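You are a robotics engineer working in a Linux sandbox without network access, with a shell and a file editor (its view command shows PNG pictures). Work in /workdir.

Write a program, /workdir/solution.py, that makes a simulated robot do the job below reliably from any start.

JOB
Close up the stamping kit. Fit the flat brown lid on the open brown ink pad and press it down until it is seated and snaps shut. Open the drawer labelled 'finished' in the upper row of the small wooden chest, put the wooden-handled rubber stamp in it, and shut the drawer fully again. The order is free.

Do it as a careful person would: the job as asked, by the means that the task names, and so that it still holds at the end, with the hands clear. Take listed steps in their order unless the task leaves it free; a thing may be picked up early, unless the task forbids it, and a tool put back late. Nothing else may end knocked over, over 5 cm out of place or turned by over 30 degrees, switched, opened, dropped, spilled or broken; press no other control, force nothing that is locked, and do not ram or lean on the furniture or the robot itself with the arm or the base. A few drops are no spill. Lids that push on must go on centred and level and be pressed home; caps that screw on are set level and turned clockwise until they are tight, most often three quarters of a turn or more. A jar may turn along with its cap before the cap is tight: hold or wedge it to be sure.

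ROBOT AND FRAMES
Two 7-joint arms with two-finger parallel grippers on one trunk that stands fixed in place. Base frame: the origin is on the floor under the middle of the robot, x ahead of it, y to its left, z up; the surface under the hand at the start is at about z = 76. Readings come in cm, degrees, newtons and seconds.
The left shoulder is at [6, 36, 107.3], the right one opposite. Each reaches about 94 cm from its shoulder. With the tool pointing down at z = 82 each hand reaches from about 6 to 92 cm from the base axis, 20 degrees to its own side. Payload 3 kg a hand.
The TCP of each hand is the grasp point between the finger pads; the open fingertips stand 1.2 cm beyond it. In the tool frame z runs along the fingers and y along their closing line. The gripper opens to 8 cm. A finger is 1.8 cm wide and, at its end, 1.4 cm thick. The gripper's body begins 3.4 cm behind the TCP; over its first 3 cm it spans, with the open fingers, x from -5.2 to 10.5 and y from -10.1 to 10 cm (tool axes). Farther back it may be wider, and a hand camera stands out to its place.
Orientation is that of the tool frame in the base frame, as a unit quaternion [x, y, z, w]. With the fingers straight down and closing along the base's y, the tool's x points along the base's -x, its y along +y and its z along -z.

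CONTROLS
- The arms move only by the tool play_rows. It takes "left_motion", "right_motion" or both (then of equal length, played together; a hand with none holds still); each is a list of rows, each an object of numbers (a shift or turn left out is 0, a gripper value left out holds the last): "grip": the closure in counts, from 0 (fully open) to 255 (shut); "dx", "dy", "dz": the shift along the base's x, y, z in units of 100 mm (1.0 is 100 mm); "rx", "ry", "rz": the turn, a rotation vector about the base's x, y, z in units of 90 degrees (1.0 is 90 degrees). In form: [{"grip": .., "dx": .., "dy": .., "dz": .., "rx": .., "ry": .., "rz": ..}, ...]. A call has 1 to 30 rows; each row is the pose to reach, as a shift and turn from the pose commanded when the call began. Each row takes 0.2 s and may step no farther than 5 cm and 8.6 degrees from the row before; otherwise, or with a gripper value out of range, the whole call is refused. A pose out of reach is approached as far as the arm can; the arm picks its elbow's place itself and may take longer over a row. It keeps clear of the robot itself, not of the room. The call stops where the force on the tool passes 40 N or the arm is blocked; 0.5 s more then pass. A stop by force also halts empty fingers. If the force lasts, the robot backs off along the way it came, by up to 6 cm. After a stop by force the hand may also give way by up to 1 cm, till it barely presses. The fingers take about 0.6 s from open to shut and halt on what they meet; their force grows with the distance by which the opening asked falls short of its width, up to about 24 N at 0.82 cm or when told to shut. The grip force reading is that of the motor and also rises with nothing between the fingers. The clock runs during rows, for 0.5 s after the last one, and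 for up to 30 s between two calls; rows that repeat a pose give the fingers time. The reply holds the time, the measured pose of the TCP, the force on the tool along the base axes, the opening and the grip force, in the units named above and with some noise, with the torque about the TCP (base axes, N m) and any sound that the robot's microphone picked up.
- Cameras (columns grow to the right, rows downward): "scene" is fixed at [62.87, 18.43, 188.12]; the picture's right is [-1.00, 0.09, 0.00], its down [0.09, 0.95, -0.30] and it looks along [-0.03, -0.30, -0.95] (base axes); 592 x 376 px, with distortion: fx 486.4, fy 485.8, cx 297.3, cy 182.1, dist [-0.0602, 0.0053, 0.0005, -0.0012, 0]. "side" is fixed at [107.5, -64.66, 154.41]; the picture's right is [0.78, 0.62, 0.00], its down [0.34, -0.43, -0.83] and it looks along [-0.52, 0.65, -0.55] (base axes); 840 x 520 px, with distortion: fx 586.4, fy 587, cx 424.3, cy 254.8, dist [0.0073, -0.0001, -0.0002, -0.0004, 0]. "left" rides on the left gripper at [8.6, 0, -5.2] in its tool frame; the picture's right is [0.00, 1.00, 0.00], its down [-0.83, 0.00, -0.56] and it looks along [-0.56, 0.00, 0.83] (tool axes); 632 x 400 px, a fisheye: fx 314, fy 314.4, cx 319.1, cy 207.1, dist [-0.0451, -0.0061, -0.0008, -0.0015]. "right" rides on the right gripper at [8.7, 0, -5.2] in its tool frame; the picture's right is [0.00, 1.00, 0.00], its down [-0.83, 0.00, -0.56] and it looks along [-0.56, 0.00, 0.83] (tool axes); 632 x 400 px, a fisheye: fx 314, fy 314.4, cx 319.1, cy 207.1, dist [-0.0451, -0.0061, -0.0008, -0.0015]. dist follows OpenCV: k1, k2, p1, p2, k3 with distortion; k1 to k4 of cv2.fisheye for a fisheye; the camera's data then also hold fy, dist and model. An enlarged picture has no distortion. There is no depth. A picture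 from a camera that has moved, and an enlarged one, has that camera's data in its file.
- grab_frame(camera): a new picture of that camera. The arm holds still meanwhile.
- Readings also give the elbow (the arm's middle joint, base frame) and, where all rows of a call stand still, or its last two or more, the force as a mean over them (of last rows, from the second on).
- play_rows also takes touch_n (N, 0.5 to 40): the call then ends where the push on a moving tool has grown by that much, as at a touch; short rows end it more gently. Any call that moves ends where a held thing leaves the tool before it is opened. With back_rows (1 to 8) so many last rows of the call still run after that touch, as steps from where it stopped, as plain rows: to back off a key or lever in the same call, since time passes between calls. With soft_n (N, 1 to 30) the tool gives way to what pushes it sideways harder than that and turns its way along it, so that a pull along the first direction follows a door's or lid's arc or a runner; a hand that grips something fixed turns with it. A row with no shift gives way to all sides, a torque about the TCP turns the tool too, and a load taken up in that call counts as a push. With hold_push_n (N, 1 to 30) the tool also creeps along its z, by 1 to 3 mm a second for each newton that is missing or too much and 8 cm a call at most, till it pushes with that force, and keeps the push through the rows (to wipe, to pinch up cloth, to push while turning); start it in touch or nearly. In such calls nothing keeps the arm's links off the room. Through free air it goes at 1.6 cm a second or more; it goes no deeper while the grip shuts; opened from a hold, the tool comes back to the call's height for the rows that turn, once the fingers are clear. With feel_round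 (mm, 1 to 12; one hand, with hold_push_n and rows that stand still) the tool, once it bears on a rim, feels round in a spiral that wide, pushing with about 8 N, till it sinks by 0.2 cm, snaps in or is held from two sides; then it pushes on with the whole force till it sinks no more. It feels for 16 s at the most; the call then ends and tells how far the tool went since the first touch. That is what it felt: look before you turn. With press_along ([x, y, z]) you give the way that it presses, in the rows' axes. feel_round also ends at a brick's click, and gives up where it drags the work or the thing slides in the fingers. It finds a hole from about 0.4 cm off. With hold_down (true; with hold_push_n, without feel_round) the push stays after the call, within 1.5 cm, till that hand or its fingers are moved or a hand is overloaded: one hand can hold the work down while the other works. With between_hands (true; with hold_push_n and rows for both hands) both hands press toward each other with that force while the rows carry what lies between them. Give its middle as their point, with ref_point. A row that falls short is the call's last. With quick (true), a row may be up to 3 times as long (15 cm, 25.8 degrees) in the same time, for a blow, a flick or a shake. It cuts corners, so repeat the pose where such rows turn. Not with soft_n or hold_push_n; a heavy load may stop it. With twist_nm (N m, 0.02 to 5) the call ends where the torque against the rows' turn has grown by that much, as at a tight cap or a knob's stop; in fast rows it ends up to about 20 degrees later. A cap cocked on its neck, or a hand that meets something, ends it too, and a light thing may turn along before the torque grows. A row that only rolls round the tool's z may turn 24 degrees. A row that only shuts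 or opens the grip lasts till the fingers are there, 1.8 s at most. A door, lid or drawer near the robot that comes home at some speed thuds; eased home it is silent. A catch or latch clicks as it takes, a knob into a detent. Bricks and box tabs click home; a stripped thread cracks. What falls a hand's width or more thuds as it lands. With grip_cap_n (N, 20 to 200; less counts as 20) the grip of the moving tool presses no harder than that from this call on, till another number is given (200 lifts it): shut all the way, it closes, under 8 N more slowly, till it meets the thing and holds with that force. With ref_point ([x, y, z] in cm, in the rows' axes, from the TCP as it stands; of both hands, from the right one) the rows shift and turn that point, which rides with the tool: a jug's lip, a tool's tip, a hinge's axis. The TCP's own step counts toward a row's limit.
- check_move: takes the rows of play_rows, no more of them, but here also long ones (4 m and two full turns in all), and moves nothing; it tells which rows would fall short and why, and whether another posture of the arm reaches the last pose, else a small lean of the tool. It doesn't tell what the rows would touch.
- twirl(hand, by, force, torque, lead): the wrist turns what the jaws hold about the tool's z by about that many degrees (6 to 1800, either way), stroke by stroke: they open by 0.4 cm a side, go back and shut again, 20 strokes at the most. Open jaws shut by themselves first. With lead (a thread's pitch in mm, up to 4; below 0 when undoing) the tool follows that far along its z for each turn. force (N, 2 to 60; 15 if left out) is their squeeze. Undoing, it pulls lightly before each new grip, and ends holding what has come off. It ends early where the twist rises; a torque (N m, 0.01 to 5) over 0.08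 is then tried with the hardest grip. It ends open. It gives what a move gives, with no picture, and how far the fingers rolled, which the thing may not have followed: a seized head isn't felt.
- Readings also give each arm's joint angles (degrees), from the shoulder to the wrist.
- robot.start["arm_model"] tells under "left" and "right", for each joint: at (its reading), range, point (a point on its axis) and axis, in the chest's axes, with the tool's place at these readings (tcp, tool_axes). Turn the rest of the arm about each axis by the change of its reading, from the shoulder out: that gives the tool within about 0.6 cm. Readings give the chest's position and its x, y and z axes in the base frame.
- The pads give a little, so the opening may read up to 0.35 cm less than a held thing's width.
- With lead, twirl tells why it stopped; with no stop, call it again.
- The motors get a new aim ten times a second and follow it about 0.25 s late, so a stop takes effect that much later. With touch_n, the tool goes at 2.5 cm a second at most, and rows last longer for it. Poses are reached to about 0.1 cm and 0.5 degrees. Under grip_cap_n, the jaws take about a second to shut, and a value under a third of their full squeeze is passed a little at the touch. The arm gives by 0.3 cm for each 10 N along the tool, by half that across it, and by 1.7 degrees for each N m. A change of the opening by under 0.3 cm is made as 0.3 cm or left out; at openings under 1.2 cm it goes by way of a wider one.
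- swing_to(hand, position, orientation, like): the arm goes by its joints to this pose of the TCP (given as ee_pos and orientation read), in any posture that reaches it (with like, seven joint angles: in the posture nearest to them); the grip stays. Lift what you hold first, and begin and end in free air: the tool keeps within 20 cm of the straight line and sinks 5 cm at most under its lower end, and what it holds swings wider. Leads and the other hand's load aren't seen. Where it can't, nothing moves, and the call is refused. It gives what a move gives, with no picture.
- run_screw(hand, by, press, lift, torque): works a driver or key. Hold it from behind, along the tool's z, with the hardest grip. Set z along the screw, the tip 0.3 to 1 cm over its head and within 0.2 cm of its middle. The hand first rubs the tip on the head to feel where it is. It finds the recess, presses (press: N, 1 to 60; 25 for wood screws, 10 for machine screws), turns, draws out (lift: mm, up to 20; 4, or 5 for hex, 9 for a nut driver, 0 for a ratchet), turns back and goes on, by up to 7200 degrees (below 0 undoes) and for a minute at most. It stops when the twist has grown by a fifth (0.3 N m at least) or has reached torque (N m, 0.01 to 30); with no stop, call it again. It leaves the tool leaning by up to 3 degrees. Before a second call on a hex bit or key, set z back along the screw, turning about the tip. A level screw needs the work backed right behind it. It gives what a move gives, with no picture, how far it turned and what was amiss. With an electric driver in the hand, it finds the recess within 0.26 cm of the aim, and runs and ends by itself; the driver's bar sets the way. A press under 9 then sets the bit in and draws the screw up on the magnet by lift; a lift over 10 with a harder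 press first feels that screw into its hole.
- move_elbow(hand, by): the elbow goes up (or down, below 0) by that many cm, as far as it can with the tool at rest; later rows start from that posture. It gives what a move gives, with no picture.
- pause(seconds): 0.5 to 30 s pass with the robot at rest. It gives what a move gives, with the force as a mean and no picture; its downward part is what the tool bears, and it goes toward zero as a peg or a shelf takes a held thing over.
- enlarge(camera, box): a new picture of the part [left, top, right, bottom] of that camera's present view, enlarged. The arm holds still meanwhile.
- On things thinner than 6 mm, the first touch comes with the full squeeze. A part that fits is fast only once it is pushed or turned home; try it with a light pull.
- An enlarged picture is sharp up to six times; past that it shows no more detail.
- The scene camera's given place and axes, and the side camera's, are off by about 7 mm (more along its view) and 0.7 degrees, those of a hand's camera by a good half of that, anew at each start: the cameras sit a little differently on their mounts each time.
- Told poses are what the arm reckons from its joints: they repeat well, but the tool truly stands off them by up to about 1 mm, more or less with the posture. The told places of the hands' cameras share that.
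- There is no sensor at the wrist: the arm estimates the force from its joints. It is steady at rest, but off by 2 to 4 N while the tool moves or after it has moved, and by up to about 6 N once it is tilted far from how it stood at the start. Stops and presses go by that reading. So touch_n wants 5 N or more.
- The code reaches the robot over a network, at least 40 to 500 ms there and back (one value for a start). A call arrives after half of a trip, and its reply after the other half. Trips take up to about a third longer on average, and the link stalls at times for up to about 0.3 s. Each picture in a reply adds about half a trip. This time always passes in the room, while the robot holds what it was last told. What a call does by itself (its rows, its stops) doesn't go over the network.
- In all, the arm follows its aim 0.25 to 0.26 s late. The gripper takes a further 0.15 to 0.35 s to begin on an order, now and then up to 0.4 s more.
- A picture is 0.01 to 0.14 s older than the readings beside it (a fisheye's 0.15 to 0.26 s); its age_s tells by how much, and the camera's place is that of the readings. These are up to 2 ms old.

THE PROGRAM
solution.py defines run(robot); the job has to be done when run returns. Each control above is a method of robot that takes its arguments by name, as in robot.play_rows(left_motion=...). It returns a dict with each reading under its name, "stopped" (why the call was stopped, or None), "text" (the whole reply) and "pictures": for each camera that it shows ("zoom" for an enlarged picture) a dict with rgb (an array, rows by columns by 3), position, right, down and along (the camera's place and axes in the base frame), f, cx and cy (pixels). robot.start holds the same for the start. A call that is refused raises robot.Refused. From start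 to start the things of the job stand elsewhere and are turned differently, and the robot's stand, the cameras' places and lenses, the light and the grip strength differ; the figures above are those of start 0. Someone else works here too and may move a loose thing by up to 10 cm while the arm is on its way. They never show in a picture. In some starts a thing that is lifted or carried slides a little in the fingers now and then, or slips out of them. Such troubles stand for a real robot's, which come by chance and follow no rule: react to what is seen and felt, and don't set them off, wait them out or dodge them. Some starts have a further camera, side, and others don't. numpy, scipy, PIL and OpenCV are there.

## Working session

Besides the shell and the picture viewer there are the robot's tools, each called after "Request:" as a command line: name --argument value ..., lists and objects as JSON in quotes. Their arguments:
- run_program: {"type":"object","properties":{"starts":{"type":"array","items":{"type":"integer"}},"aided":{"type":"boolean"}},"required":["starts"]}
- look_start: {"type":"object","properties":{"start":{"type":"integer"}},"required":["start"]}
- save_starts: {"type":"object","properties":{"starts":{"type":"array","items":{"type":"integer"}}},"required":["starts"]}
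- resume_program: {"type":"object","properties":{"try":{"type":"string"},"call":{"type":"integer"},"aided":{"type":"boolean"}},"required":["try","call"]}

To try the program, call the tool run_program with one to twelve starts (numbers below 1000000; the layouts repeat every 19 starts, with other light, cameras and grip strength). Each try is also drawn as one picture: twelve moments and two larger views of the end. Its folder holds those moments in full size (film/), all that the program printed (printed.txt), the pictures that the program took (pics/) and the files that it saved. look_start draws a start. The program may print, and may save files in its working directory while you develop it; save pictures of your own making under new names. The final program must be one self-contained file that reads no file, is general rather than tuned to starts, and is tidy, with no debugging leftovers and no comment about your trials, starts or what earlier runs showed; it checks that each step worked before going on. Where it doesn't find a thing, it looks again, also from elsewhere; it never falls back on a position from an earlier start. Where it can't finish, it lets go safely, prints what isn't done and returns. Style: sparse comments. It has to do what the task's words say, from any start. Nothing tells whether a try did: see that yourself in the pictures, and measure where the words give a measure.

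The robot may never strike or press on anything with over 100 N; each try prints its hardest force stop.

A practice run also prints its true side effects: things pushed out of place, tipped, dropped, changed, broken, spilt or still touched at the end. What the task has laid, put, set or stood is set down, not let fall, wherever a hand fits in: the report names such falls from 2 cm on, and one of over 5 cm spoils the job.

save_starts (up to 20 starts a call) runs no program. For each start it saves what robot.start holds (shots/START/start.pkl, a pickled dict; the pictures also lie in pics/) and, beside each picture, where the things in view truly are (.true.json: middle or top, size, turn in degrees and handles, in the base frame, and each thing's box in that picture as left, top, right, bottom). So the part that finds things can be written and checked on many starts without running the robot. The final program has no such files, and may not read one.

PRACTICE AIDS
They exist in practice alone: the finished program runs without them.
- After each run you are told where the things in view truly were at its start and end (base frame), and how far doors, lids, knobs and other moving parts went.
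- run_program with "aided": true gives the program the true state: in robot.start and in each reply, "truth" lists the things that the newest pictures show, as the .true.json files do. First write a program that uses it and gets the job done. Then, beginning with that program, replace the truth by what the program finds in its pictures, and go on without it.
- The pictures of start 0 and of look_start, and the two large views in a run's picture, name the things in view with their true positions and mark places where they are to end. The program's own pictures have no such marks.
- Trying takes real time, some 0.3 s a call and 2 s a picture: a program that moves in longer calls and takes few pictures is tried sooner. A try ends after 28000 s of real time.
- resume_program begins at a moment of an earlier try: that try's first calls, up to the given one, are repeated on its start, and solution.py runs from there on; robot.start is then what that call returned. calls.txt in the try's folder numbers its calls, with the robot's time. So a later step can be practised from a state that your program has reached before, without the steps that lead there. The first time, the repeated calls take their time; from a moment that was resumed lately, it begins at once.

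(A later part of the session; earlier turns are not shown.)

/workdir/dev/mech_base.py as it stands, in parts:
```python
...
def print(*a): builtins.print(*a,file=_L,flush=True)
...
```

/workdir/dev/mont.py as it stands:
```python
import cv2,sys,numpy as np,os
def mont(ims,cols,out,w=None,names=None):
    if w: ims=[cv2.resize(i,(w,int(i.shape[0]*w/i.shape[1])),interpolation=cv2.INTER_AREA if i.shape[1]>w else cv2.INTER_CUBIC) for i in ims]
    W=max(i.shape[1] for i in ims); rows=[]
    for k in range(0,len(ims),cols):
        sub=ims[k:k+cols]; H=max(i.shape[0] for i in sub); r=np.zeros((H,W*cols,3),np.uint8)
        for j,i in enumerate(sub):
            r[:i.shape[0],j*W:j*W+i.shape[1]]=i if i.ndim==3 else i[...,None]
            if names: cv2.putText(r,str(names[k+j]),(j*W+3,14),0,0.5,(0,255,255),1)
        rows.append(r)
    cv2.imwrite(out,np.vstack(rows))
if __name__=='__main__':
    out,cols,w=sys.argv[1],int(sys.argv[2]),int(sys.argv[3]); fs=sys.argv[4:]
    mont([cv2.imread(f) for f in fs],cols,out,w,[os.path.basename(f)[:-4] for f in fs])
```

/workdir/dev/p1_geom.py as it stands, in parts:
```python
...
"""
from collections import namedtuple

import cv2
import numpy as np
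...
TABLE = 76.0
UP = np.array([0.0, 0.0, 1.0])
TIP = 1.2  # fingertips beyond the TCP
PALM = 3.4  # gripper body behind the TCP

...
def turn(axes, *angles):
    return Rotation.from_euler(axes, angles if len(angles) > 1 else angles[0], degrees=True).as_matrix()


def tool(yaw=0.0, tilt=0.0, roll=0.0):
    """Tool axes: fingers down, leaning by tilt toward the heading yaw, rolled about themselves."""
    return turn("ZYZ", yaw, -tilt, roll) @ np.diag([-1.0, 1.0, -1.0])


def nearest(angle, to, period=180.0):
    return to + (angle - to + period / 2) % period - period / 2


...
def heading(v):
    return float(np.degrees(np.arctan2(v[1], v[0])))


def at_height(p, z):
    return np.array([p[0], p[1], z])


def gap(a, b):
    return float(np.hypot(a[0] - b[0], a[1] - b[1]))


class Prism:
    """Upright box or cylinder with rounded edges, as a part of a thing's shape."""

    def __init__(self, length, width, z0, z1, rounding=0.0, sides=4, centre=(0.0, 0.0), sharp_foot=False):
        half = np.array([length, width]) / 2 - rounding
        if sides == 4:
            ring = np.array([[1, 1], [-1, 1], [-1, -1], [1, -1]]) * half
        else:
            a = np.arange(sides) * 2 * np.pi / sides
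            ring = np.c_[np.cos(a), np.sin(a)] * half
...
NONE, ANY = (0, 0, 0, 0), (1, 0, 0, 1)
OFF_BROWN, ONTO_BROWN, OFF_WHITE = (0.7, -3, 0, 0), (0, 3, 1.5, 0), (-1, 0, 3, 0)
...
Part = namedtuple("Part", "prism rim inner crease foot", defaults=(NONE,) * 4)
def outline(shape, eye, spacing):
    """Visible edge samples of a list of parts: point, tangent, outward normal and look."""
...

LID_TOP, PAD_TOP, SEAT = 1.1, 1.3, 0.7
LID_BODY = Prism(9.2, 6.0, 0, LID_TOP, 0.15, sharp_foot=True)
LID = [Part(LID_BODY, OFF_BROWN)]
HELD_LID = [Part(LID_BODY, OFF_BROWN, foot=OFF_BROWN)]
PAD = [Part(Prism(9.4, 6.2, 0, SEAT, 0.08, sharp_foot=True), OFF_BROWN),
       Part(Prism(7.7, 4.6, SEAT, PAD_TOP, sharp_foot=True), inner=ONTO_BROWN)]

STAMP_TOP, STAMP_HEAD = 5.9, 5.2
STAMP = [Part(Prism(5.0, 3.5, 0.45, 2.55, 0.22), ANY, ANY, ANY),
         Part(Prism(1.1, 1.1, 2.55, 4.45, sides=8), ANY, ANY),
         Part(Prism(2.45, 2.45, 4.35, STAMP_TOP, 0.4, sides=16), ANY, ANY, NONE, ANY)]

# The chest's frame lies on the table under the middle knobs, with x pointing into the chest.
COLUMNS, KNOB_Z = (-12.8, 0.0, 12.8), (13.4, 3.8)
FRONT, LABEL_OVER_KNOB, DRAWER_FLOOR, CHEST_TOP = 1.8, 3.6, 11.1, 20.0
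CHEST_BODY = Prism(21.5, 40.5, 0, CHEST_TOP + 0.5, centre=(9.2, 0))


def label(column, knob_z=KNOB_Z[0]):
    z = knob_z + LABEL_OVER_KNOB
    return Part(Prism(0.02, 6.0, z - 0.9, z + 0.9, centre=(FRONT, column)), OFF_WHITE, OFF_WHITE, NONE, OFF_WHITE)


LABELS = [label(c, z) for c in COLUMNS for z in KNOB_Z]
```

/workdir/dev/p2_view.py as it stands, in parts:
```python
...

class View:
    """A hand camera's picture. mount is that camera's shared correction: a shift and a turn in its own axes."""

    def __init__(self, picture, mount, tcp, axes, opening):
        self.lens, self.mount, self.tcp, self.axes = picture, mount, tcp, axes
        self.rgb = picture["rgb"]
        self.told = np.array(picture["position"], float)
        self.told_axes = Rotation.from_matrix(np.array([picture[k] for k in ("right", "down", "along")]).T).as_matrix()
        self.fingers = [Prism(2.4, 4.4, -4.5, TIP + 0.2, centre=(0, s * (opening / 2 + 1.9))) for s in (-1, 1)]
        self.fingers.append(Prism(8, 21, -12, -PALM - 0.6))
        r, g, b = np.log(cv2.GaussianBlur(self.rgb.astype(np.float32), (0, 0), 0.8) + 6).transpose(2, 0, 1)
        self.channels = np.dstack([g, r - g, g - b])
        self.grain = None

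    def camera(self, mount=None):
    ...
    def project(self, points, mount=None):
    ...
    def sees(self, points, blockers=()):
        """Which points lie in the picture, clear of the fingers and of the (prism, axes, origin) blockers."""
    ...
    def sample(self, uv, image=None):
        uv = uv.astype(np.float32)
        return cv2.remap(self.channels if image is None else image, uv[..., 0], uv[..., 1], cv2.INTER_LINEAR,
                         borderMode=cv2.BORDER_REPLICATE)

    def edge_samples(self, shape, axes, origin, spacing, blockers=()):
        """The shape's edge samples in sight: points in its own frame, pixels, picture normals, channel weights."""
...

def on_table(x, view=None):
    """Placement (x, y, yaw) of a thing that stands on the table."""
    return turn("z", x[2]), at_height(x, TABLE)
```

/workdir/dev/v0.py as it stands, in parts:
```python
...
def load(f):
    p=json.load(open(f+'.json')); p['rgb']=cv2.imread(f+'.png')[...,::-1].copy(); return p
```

View /workdir/tmp/a.png

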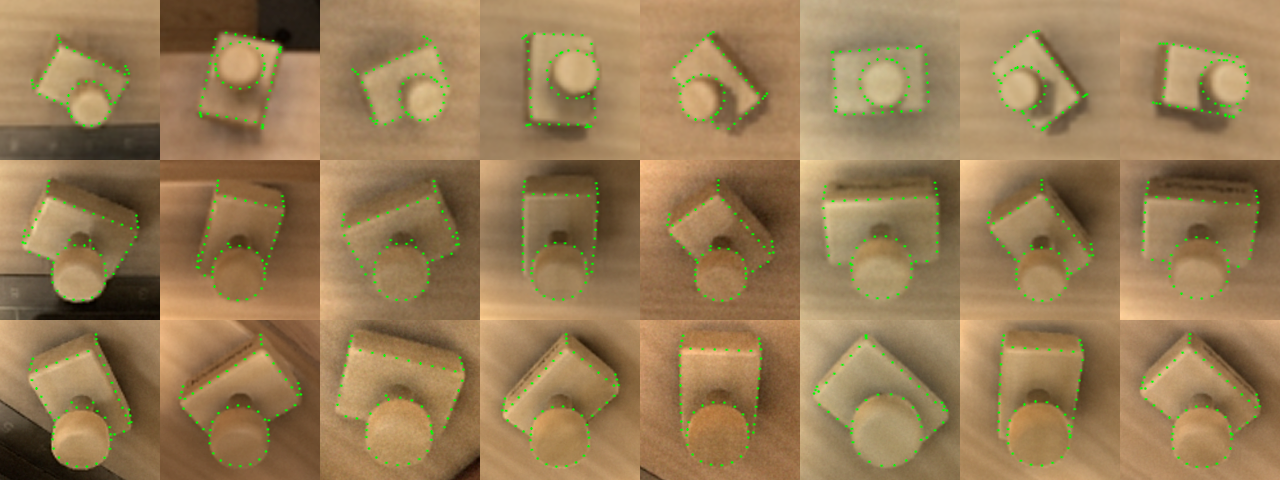

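```bash
cd /workdir/dev; cp p1_geom.py old_p1.txt; cp p2_view.py old_p2.txt; cp p3_find.py old_p3.txt
python3 - <<'E'
s=open('p1_geom.py').read()
s=s.replace('''from collections import namedtuple
''','''from collections import namedtuple
from functools import cached_property
''')
s=s.replace('''def tool(yaw=0.0, tilt=0.0, roll=0.0):
    """Tool axes: fingers down, leaning by tilt toward the heading yaw, rolled about themselves."""
    return turn("ZYZ", yaw, -tilt, roll) @ np.diag([-1.0, 1.0, -1.0])
''','''def tool(yaw, tilt=0.0):
    """Tool axes: fingers down, leaning by tilt toward the heading yaw, the camera behind them."""
    return turn("ZY", yaw, -tilt) @ DOWN
''')
s=s.replace('''UP = np.array([0.0, 0.0, 1.0])
''','''UP = np.array([0.0, 0.0, 1.0])
DOWN = np.diag([-1.0, 1.0, -1.0])
''')
s=s.replace('''class Prism:
''','''def toward(yaw):
    return turn("z", yaw)[:, 0]


def distance_to(points, place, half):
    """Distance in plan from a rectangle at place (x, y, yaw) with these half sizes."""
    local = (points[..., :2] - place[:2]) @ turn("z", place[2])[:2, :2]
    return np.linalg.norm(np.maximum(np.abs(local) - half, 0), axis=-1)


class Prism:
''',1)
i=s.index('LID_TOP, PAD_TOP')
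s=s[:i]+'''LID_TOP, PAD_TOP, SEAT = 1.1, 1.3, 0.7
LID_BODY = Prism(9.2, 6.0, 0, LID_TOP, 0.15, sharp_foot=True)
LID = [Part(LID_BODY, OFF_BROWN)]
HELD_LID = [Part(LID_BODY, OFF_BROWN, foot=OFF_BROWN)]
PAD = [Part(Prism(9.4, 6.2, 0, SEAT, 0.08, sharp_foot=True), OFF_BROWN),
       Part(Prism(7.7, 4.6, SEAT, PAD_TOP, sharp_foot=True), inner=ONTO_BROWN)]
STAMP = [Part(Prism(5.0, 3.5, 0.45, 2.55, 0.22), ANY, ANY, ANY),
         Part(Prism(1.1, 1.1, 2.55, 4.45, sides=8), ANY, ANY),
         Part(Prism(2.45, 2.45, 4.35, 5.9, 0.4, sides=16), ANY, ANY, NONE, ANY)]

# A way to rest: the thing's axes and origin over its place, the height and width to grip it at, and its symmetry.
Rest = namedtuple("Rest", "axes origin grip width period")
FLAT = Rest(np.eye(3), (0, 0, 0), 1.45, 6.0, 180)
STANDING = Rest(turn("z", 90), (0, 0, 0), 5.3, 2.45, 180)
LYING = (Rest(turn("zy", 90, 90), (-1.5, 0, 1.75), 3.4, 5.0, 360), Rest(turn("y", 90), (-1.5, 0, 2.5), 4.8, 3.5, 360))


def resting(place, rest=FLAT, level=TABLE):
    """Axes and origin of a thing that rests at place (x, y, yaw)."""
    frame = turn("z", place[2])
    return frame @ rest.axes, at_height(place, level) + frame @ rest.origin


# The chest's frame lies on the table under the middle knobs, with x pointing into the chest.
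COLUMNS, KNOB_Z = (-12.8, 0.0, 12.8), (13.4, 3.8)
FRONT, LABEL_OVER_KNOB, DRAWER_FLOOR, CHEST_TOP, PULL = 1.8, 3.6, 11.1, 20.0, 11.7
CHEST_BODY = Prism(21.5, 40.5, 0, CHEST_TOP + 0.5, centre=(9.2, 0))


def label(column, knob_z=KNOB_Z[0]):
    z = knob_z + LABEL_OVER_KNOB
    return Part(Prism(0.02, 6.0, z - 0.9, z + 0.9, centre=(FRONT, column)), OFF_WHITE, OFF_WHITE, NONE, OFF_WHITE)


# The word 'finished' in the labels' handwriting, at 0.06 by 0.08 cm a character.
WORD = """
........................................................
.......#...........................#................#...
.....####........................####..............###..
.....#..#........................##.#.............##.#..
....##.##.#...........#.........##.##.............##.#..
....##.#.###.........##.........##.#..............#..#..
...####.........................###..............##.#...
..#########..##.###..##....#...#######...###....#####...
...##...###..######.##....##...#######..#####.######....
...##.#.##..#######.##...####..######..##.##.##..##.....
...##.#.##..###.##..##..##.##..###.##..####..##..##.....
...##.#.#######.#########.########.#################....
...##.#..##..#...##..##...####..#...##...###..##..#.....
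...##.#.................................................
...####.................................................
...###..................................................
........................................................
........................................................
"""
'''
open('p1_geom.py','w').write(s)
s=open('p2_view.py').read()
s=s.replace('''        self.grain = None
''','''
    @cached_property
    def edge_field(self):
        """Brightness edges as a doubled-angle direction field, of length up to 1."""
        g = self.channels[..., 0]
        dv, du = np.gradient(blur(g, 0.6) - 0.8 * blur(g, 4))
        return blur(np.dstack([du * du - dv * dv, 2 * du * dv]), 1) / (blur(du * du + dv * dv, 1) + 0.012 ** 2)[..., None]
''')
s=s.replace('''class View:''','''def blur(image, sigma):
    return cv2.GaussianBlur(image, (0, 0), sigma)


class View:''')
s=s.replace('np.log(cv2.GaussianBlur(self.rgb.astype(np.float32), (0, 0), 0.8) + 6)','np.log(blur(self.rgb.astype(np.float32), 0.8) + 6)')
s=s[:s.index('\n\ndef on_table')]
open('p2_view.py','w').write(s)
E
cat > p3_find.py <<'E'


# ---------------------------------------------------------------- finding things

WORK_AREA = (20.0, 95.0, -62.0, 48.0)
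Sighting = namedtuple("Sighting", "score place rest")


def around(p, radius):
    return p[0] - radius, p[0] + radius, p[1] - radius, p[1] + radius


def plan_view(view, area, level, cell, blockers=()):
    """The picture's channels laid flat at a level, the cells' places, and which are in sight."""
    x, y = np.meshgrid(np.arange(area[0], area[1], cell), np.arange(area[2], area[3], cell), indexing="ij")
    points = np.dstack([x, y, np.full(x.shape, level)])
    return view.sample(view.project(points)), points, view.sees(points, blockers)


def peaks(score, size, floor, count):
    found = np.argwhere((score == maximum_filter(score, size)) & (score > floor))
    return sorted(map(tuple, found), key=lambda ij: -score[ij])[:count]


def find_flats(view, area, blockers):
    """Brown rectangles of the pad's size, sorted into lids and open pads."""
    cell = 0.25
    plan, points, seen = plan_view(view, area, TABLE + 0.9, cell, blockers)
    brown = np.where(seen, 3 * plan[..., 1] - 0.7 * plan[..., 0], 0).astype(np.float32)
    grid = np.dstack(np.mgrid[-28:29, -28:29]) * cell

    def bands(yaw):
        u, v = np.moveaxis(grid @ turn("z", yaw)[:2, :2], -1, 0)
        sides = [[(np.abs(b) < length) & (np.abs(a - half - d) < 0.26) for d in (-0.4, 0.75)]
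                 for a, b, half, length in ((u, v, 4.65, 2.6), (-u, v, 4.65, 2.6), (v, u, 3.05, 4.2), (-v, u, 3.05, 4.2))]
        return np.array(sides), (np.abs(u) < 3.3) & (np.abs(v) < 1.7)

    def convolve(image, kernel):
        return cv2.filter2D(image, -1, kernel.astype(np.float32), borderType=cv2.BORDER_CONSTANT)

    yaws = np.arange(0, 180, 7.5)
    scores = []
    for yaw in yaws:
        sides = bands(yaw)[0]
        steps = np.sort([convolve(brown, inside / inside.sum() - outside / outside.sum()) for inside, outside in sides], 0)
        whole = convolve(seen.astype(np.float32), sides.sum((0, 1)) / sides.sum()) > 0.97
        scores.append(whole * np.minimum((2 * steps[0] + steps[1]) / 3, 3 * steps[0] + 0.2))
    best, found = np.max(scores, 0), {"lid": [], "pad": []}
    padded = np.pad(plan, ((28, 28), (28, 28), (0, 0)), mode="edge")
    for i, j in peaks(best, 21, 0.2, 8):
        yaw = yaws[np.argmax([s[i, j] for s in scores])]
        sides, middle = bands(yaw)
        patch = padded[i:i + 57, j:j + 57]
        frame, table = (np.median(patch[sides[:, k].any(0)], 0) for k in (0, 1))
        frame, middle = frame - table, np.median(patch[middle], 0) - table
        name = "lid" if middle[1] > max(0.09, frame[1] - 0.05) else "pad" if middle[0] < -0.5 else None
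        if name and frame[1] > 0.03:
            found[name].append(Sighting(float(best[i, j]), np.array([*points[i, j, :2], yaw]), FLAT))
    return found


def wood_spots(view, area, level, blockers):
    """Places where wood shows edges in more than one direction."""
    plan, points, seen = plan_view(view, area, level + 2.5, 0.25, blockers)
    if seen.sum() < 400:
        return []
    colour = blur(plan, 1.5)
    table = np.percentile(colour[seen], 60, axis=0)
    wood = seen & (np.abs(colour[..., 1] - table[1]) < 0.08) & (colour[..., 2] - table[2] > -0.09)
    wood = cv2.erode(wood.astype(np.uint8), np.ones((3, 3))).astype(np.float32)
    field = view.sample(view.project(points), view.edge_field) * wood[..., None]
    spread = blur(np.linalg.norm(field, axis=2), 6) - 0.8 * np.linalg.norm(blur(field, 6), axis=2)
    return [points[ij] for ij in peaks(spread, 15, 0.03, 12)]


def clutter(view, spot):
    """How busy the picture is round a spot."""
    a = np.radians(np.arange(0, 360, 6))
    ring = np.vstack([spot + r * np.c_[np.cos(a), np.sin(a), 0 * a] for r in (5, 6, 7)])
    ring = ring[view.sees(ring)]
    if len(ring) < 30:
        return 1.0
    return float(np.median(np.linalg.norm(view.sample(view.project(ring)[None], view.edge_field), axis=2)))


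def match_stamp(view, spot, rest, level, blockers):
    """The place near a spot where the picture's edges best run along the stamp's outline."""
    centre = at_height(spot, level + 3)
    rate = view.project(centre + np.eye(3)) - view.project(centre)
    best = Sighting(0.0, np.array([*spot[:2], 0.0]), rest)
    for step, count, turns in ((0.2, 12, np.arange(0, rest.period, 12)), (0.07, 4, np.arange(-8, 9, 4))):
        shifts = step * np.mgrid[-count:count + 1, -count:count + 1, 0:1].reshape(3, -1).T
        for place in best.place + np.outer(turns, UP):
            _, uv, normal, _ = view.edge_samples(STAMP, *resting(place, rest, level), 0.45, blockers)
            if len(uv) > 35:
                field = view.sample(uv + (shifts @ rate)[:, None], view.edge_field)
                doubled = np.c_[normal[:, 0] ** 2 - normal[:, 1] ** 2, 2 * normal[:, 0] * normal[:, 1]]
                scores = (field * doubled).sum(2).mean(1)
                if scores.max() > best.score:
                    best = Sighting(float(scores.max()), place + shifts[scores.argmax()], rest)
    return best


def find_stamps(view, spots, rests, level, blockers):
    found = []
    for spot in spots:
        penalty = 0.5 * clutter(view, at_height(spot, level + 1.5))
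        if penalty < 0.3:
            best = max((match_stamp(view, spot, rest, level, blockers) for rest in rests), key=lambda s: s.score)
            found.append(best._replace(score=best.score - penalty))
    return sorted((s for s in found if s.score > 0.2), key=lambda s: -s.score)


def find_chest(views):
    """Search for two rows of three white labels over brass knobs."""
    x, y, yaw = np.meshgrid(np.arange(50, 105, 0.5), np.arange(-40, 50, 0.8), np.arange(-30, 31, 3.0), indexing="ij")
    cos, sin = np.cos(np.radians(yaw)), np.sin(np.radians(yaw))
    total = np.zeros(x.shape)
    area, cell = (40, 115, -60, 70), 0.25
    for view in views:
        for knob_z in KNOB_Z:
            for depth, height, contrast in ((0.0, knob_z, 0.15), (FRONT, knob_z + LABEL_OVER_KNOB, -0.05)):
                plan, _, seen = plan_view(view, area, TABLE + height, cell)
                spot = np.clip((blur(plan[..., 2], 1.5) - blur(plan[..., 2], 8)) / contrast, -0.3, 1) * seen
                for column in COLUMNS:
                    i = np.rint((x + cos * depth - sin * column - area[0]) / cell).astype(int)
                    j = np.rint((y + sin * depth + cos * column - area[2]) / cell).astype(int)
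                    total += spot[i, j]
    k = np.unravel_index(total.argmax(), total.shape)
    return Sighting(float(total[k]) / (12 * len(views)), np.array([x[k], y[k], yaw[k]]), FLAT)


def word_match(view, chest, column):
    """How well the label of an upper drawer reads 'finished', from -1 to 1."""
    axes, origin = resting(chest)
    y, z = np.meshgrid(np.arange(2.4, -2.4, -0.06), np.arange(0.88, -0.88, -0.08))
    points = np.dstack([np.full(y.shape, FRONT), y + column, z + KNOB_Z[0] + LABEL_OVER_KNOB])
    ink = -view.sample(view.project(points @ axes.T + origin))[..., 0]
    word = np.array([[c == "#" for c in row] for row in WORD.split()], np.float32)
    return float(cv2.matchTemplate(*(blur(a, 0.9) - blur(a, 4) for a in (ink, word)), cv2.TM_CCOEFF_NORMED).max())


def bare_table(view, blockers):
    """Points on the table's plane and how far bare wood reaches round each."""
    cell = 0.5
    plan, points, seen = plan_view(view, WORK_AREA, TABLE, cell, blockers)
    plan = blur(plan, 0.8)
    tint = np.abs(plan - np.median(plan[seen], 0))[..., 1:].max(2)
    bare = seen & (np.abs(plan - blur(plan, 3))[..., 0] < 0.07) & (tint < 0.12)
    return points.reshape(-1, 3), cell * cv2.distanceTransform(np.pad(bare, 1).astype(np.uint8), cv2.DIST_L2, 5)[1:-1, 1:-1].ravel()
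E
cat > p4_arm.py <<'E'


# ---------------------------------------------------------------- arms

class Trouble(Exception):
    """A step did not work out."""


def counts(width):
    return int(round(255 * (1 - width / 8)))


class Arm:
    def __init__(self, robot, side):
        self.robot, self.side = robot, side
        self.sign = 1 if side == "left" else -1
        self.shoulder = np.array([6.0, 36.0 * self.sign, 107.3])
        self.mount, self.calibrated = np.zeros(6), False
        self.load, self.yaw = None, 0.0
        self.read(robot.start)

    def read(self, reply):
        self.pos = np.array(reply[self.side + "_ee_pos"], float)
        self.axes = Rotation.from_quat(reply[self.side + "_orientation"]).as_matrix()
        self.opening = reply[self.side + "_opening"]
        self.yaw = nearest(heading(self.axes[:, 1]) - 90, self.yaw, 360)
        self.tilt = heading([-self.axes[2, 2], self.axes[:, 2] @ toward(self.yaw)])

    def outward(self, p):
        return heading(at_height(p, 0) - self.shoulder)

    def reaches(self, p):
        return gap(p, self.shoulder) < 77 and self.sign * p[1] > -27

    def play(self, rows, **options):
        reply = self.robot.play_rows(**{self.side + "_motion": rows}, **options)
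        self.read(reply)
        if self.load and self.opening < 0.6 * self.load.rest.width:
            thing, self.load = self.load, None
            thing.lose(np.array([*self.pos[:2], self.yaw]))
            raise Trouble(f"the {thing.name} slipped out of the fingers")
        return reply

    def move(self, pos, yaw=None, tilt=None, step=4.0, slack=0.6, **options):
        """Go straight to a pose, eased in and out. With touch_n, tells whether a touch ended the move."""
        goal = np.array([*pos, self.yaw if yaw is None else yaw, self.tilt if tilt is None else tilt])
        count = np.inf
        while count > 22:
            start = np.array([*self.pos, self.yaw, self.tilt])
            way = goal - start
            count = int(max(np.linalg.norm(way[:3]) / step, np.linalg.norm(way[3:]) / 6.5)) + 3
            shares = np.cumsum([min(i + 1, 3, count - i) for i in range(count)])
            rows = []
            for pose in start + np.outer(shares[:22] / shares[-1], way):
                spin = Rotation.from_matrix(tool(*pose[3:]) @ self.axes.T).as_rotvec(degrees=True)
                rows.append(dict(zip(("dx", "dy", "dz", "rx", "ry", "rz"), np.r_[(pose - start)[:3] / 10, spin / 90].tolist())))
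            reply = self.play(rows + rows[-1:], **options)
            if reply["stopped"]:
                if "touch_n" in options:
                    return True
                raise Trouble(f"the {self.side} arm was stopped: {reply['stopped']}")
            if count > 22 and np.linalg.norm([*self.pos, self.yaw, self.tilt] - start) < 0.5 * np.linalg.norm(pose - start):
                break
        if np.linalg.norm(self.pos - goal[:3]) > slack:
            raise Trouble(f"the {self.side} arm fell short")
        return False

    def jaws(self, width):
        self.play([{"grip": counts(width)}] * 3)

    def release(self, clearance):
        self.load = None
        self.jaws(min(8.0, self.opening + clearance))

    def look(self):
        picture = self.robot.grab_frame(camera=self.side)["pictures"][self.side]
        return View(picture, self.mount, self.pos, self.axes, self.opening)

    def zoom(self, view, point, radius):
        centre = view.project(point)
        half = view.lens["f"] * radius / np.linalg.norm(point - view.told)
        box = np.clip(np.r_[centre - half, centre + half], 0, view.rgb.shape[1::-1] * 2).astype(int).tolist()
        picture = self.robot.enlarge(camera=self.side, box=box)["pictures"]["zoom"]
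        return View(picture, self.mount, self.pos, self.axes, self.opening)
E
python3 - <<'E'
import sys; sys.path.insert(0,'/workdir/dev')
from lib import *
for r in LYING: print(r.axes.round(2))
E
grep -h "seat\|press\|OFFSET" /workdir/runs/005_start*/log.txt | cut -c1-200 | sed 's/the force on the tool changed by as much as was asked/TOUCH/' | awk '{print substr($0,1,150)}' | head -70
```

```text
[[ 0. -0.  1.]
 [ 1.  0.  0.]
 [-0.  1.  0.]]
[[ 0.  0.  1.]
 [ 0.  1.  0.]
 [-1.  0.  0.]]
OFFSET 2 0.55
seat right [50.53, -6.42, 78.74] [0.918, -0.395, 0.003, 0.0] F [-0.5, -0.1, 2.3] T [0.19, 0.02, 0.16] op 5.98 30.9 stopped in row 5 (right hand): TOUC
press10 right [50.58, -6.39, 78.7] [0.919, -0.395, 0.001, 0.0] F [-1.3, 0.2, 9.9] T [0.22, -0.02, 0.17] op 5.98 30.8 None [8, 31, 23, 128, -28, 26, -8
press24 right [50.67, -6.3, 78.41] [0.919, -0.395, 0.003, 0.005] F [-3.6, 0.4, 23.8] T [-0.31, 0.27, 0.18] op 5.98 30.8 None [8, 31, 23, 127, -28, 27,
OFFSET 2 0.4
seat right [50.43, -6.4, 78.38] [0.915, -0.403, 0.002, -0.001] F [-0.6, 0.7, 2.4] T [0.09, 0.1, -0.05] op 5.98 31.2 stopped in row 9 (right hand): TOU
press10 right [50.43, -6.43, 78.2] [0.915, -0.403, 0.0, -0.004] F [-1.2, 0.2, 9.7] T [0.22, 0.22, -0.01] op 5.98 31.7 None [8, 31, 23, 128, -28, 25, -
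press24 right [50.49, -6.38, 78.07] [0.915, -0.403, 0.004, -0.003] F [-5.8, -1.0, 23.6] T [0.01, 0.11, 0.01] op 5.98 30.8 None [8, 31, 22, 128, -28, 2
OFFSET 0 0.55
seat right [43.98, -21.94, 79.73] [0.759, -0.651, 0.0, 0.005] F [-0.1, 1.0, 3.5] T [-0.18, 0.16, 0.09] op 5.97 35.6 stopped in row 4 (right hand): TOU
press10 right [43.95, -21.97, 79.72] [0.761, -0.649, 0.001, 0.002] F [0.9, 1.8, 9.8] T [-0.21, 0.32, 0.0] op 5.97 35.9 None [-3, 14, 19, 153, -21, 14,
press24 right [44.0, -21.96, 79.68] [0.761, -0.649, 0.0, 0.006] F [-0.6, 0.9, 22.7] T [-0.3, 0.57, -0.13] op 5.97 35.6 None [-3, 15, 19, 153, -21, 15,
OFFSET 0 0.4
seat right [46.72, -30.18, 79.71] [0.9, -0.436, 0.001, 0.005] F [-1.3, 0.4, 4.4] T [-0.27, -0.15, 0.18] op 5.97 35.4 stopped in row 3 (right hand): th
press10 right [46.72, -30.17, 79.7] [0.9, -0.435, -0.002, 0.001] F [-0.8, -1.4, 11.7] T [-0.29, -0.07, -0.03] op 5.97 35.9 None [-20, 16, 23, 152, -24
press24 right [46.74, -30.13, 79.63] [0.9, -0.437, 0.001, 0.009] F [-3.7, -0.3, 24.7] T [-0.86, 0.21, -0.01] op 5.98 36.4 None [-18, 16, 21, 152, -26,
OFFSET 0 0.3
seat right [51.75, -34.51, 78.24] [0.115, 0.993, 0.0, 0.0] F [0.3, 0.1, 2.1] T [-0.15, 0.08, 0.12] op 5.98 36.1 stopped in row 10 (right hand): TOUCH;
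press10 right [51.91, -34.57, 78.07] [0.116, 0.993, -0.004, 0.008] F [-0.9, -2.4, 8.5] T [-0.16, -0.61, 0.28] op 5.98 36.5 None [6, 21, -4, 144, 3, 14
OFFSET 1 0.55
seat right [40.48, -6.95, 78.63] [-0.61, 0.792, -0.003, 0.002] F [-0.2, 1.2, 0.9] T [-0.21, -0.15, -0.2] op 5.97 34.6 stopped in row 7 (right hand): t
press10 right [40.6, -6.82, 78.56] [-0.607, 0.795, -0.006, 0.004] F [-0.2, 0.6, 10.1] T [-0.18, -0.54, -0.25] op 5.97 34.7 None [25, 21, 12, 145, -18,
press24 right [40.7, -6.73, 78.43] [-0.607, 0.795, -0.011, 0.009] F [-2.4, 1.1, 24.2] T [-0.45, -0.8, -0.28] op 5.95 35.0 None [26, 21, 10, 145, -20, 
OFFSET 1 0.4
seat right [40.72, -6.96, 78.0] [-0.607, 0.794, 0.001, -0.002] F [0.2, 1.0, -0.1] T [-0.01, -0.18, -0.3] op 5.95 34.6 stopped in row 11 (right hand): 
press10 right [40.75, -6.91, 77.96] [-0.607, 0.794, 0.002, -0.001] F [-0.7, -0.2, 11.8] T [-0.02, -0.08, -0.27] op 5.95 34.9 None [24, 22, 13, 144, -1
press24 right [40.8, -6.81, 77.96] [-0.607, 0.794, 0.0, 0.0] F [-2.6, 0.5, 23.9] T [-0.12, -0.09, -0.33] op 5.95 34.8 None [24, 22, 13, 144, -18, 15, 
OFFSET 1 0.3
seat right [40.8, -7.01, 78.11] [-0.607, 0.794, 0.0, 0.001] F [-0.4, 0.9, 0.5] T [-0.31, -0.16, -0.32] op 5.95 34.9 stopped in row 11 (right hand): th
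press10 right [40.86, -6.93, 77.97] [-0.607, 0.794, 0.001, 0.001] F [-0.4, 0.7, 9.6] T [-0.41, 0.11, -0.19] op 5.95 34.9 None [24, 22, 13, 144, -18, 1
press24 right [40.93, -6.85, 77.92] [-0.607, 0.794, 0.0, 0.002] F [-0.5, -0.7, 24.2] T [-0.48, 0.2, -0.18] op 5.95 34.2 None [24, 22, 13, 144, -18, 15
OFFSET 1 0.2
seat right [40.97, -7.03, 78.16] [-0.607, 0.794, 0.0, 0.001] F [-1.5, 1.0, 1.6] T [-0.14, -0.25, -0.22] op 5.95 34.5 stopped in row 9 (right hand): th
press10 right [40.94, -7.01, 77.98] [-0.607, 0.794, 0.0, 0.002] F [-2.8, -0.5, 11.1] T [-0.14, -0.14, -0.22] op 5.95 34.6 None [24, 22, 13, 144, -18, 
```

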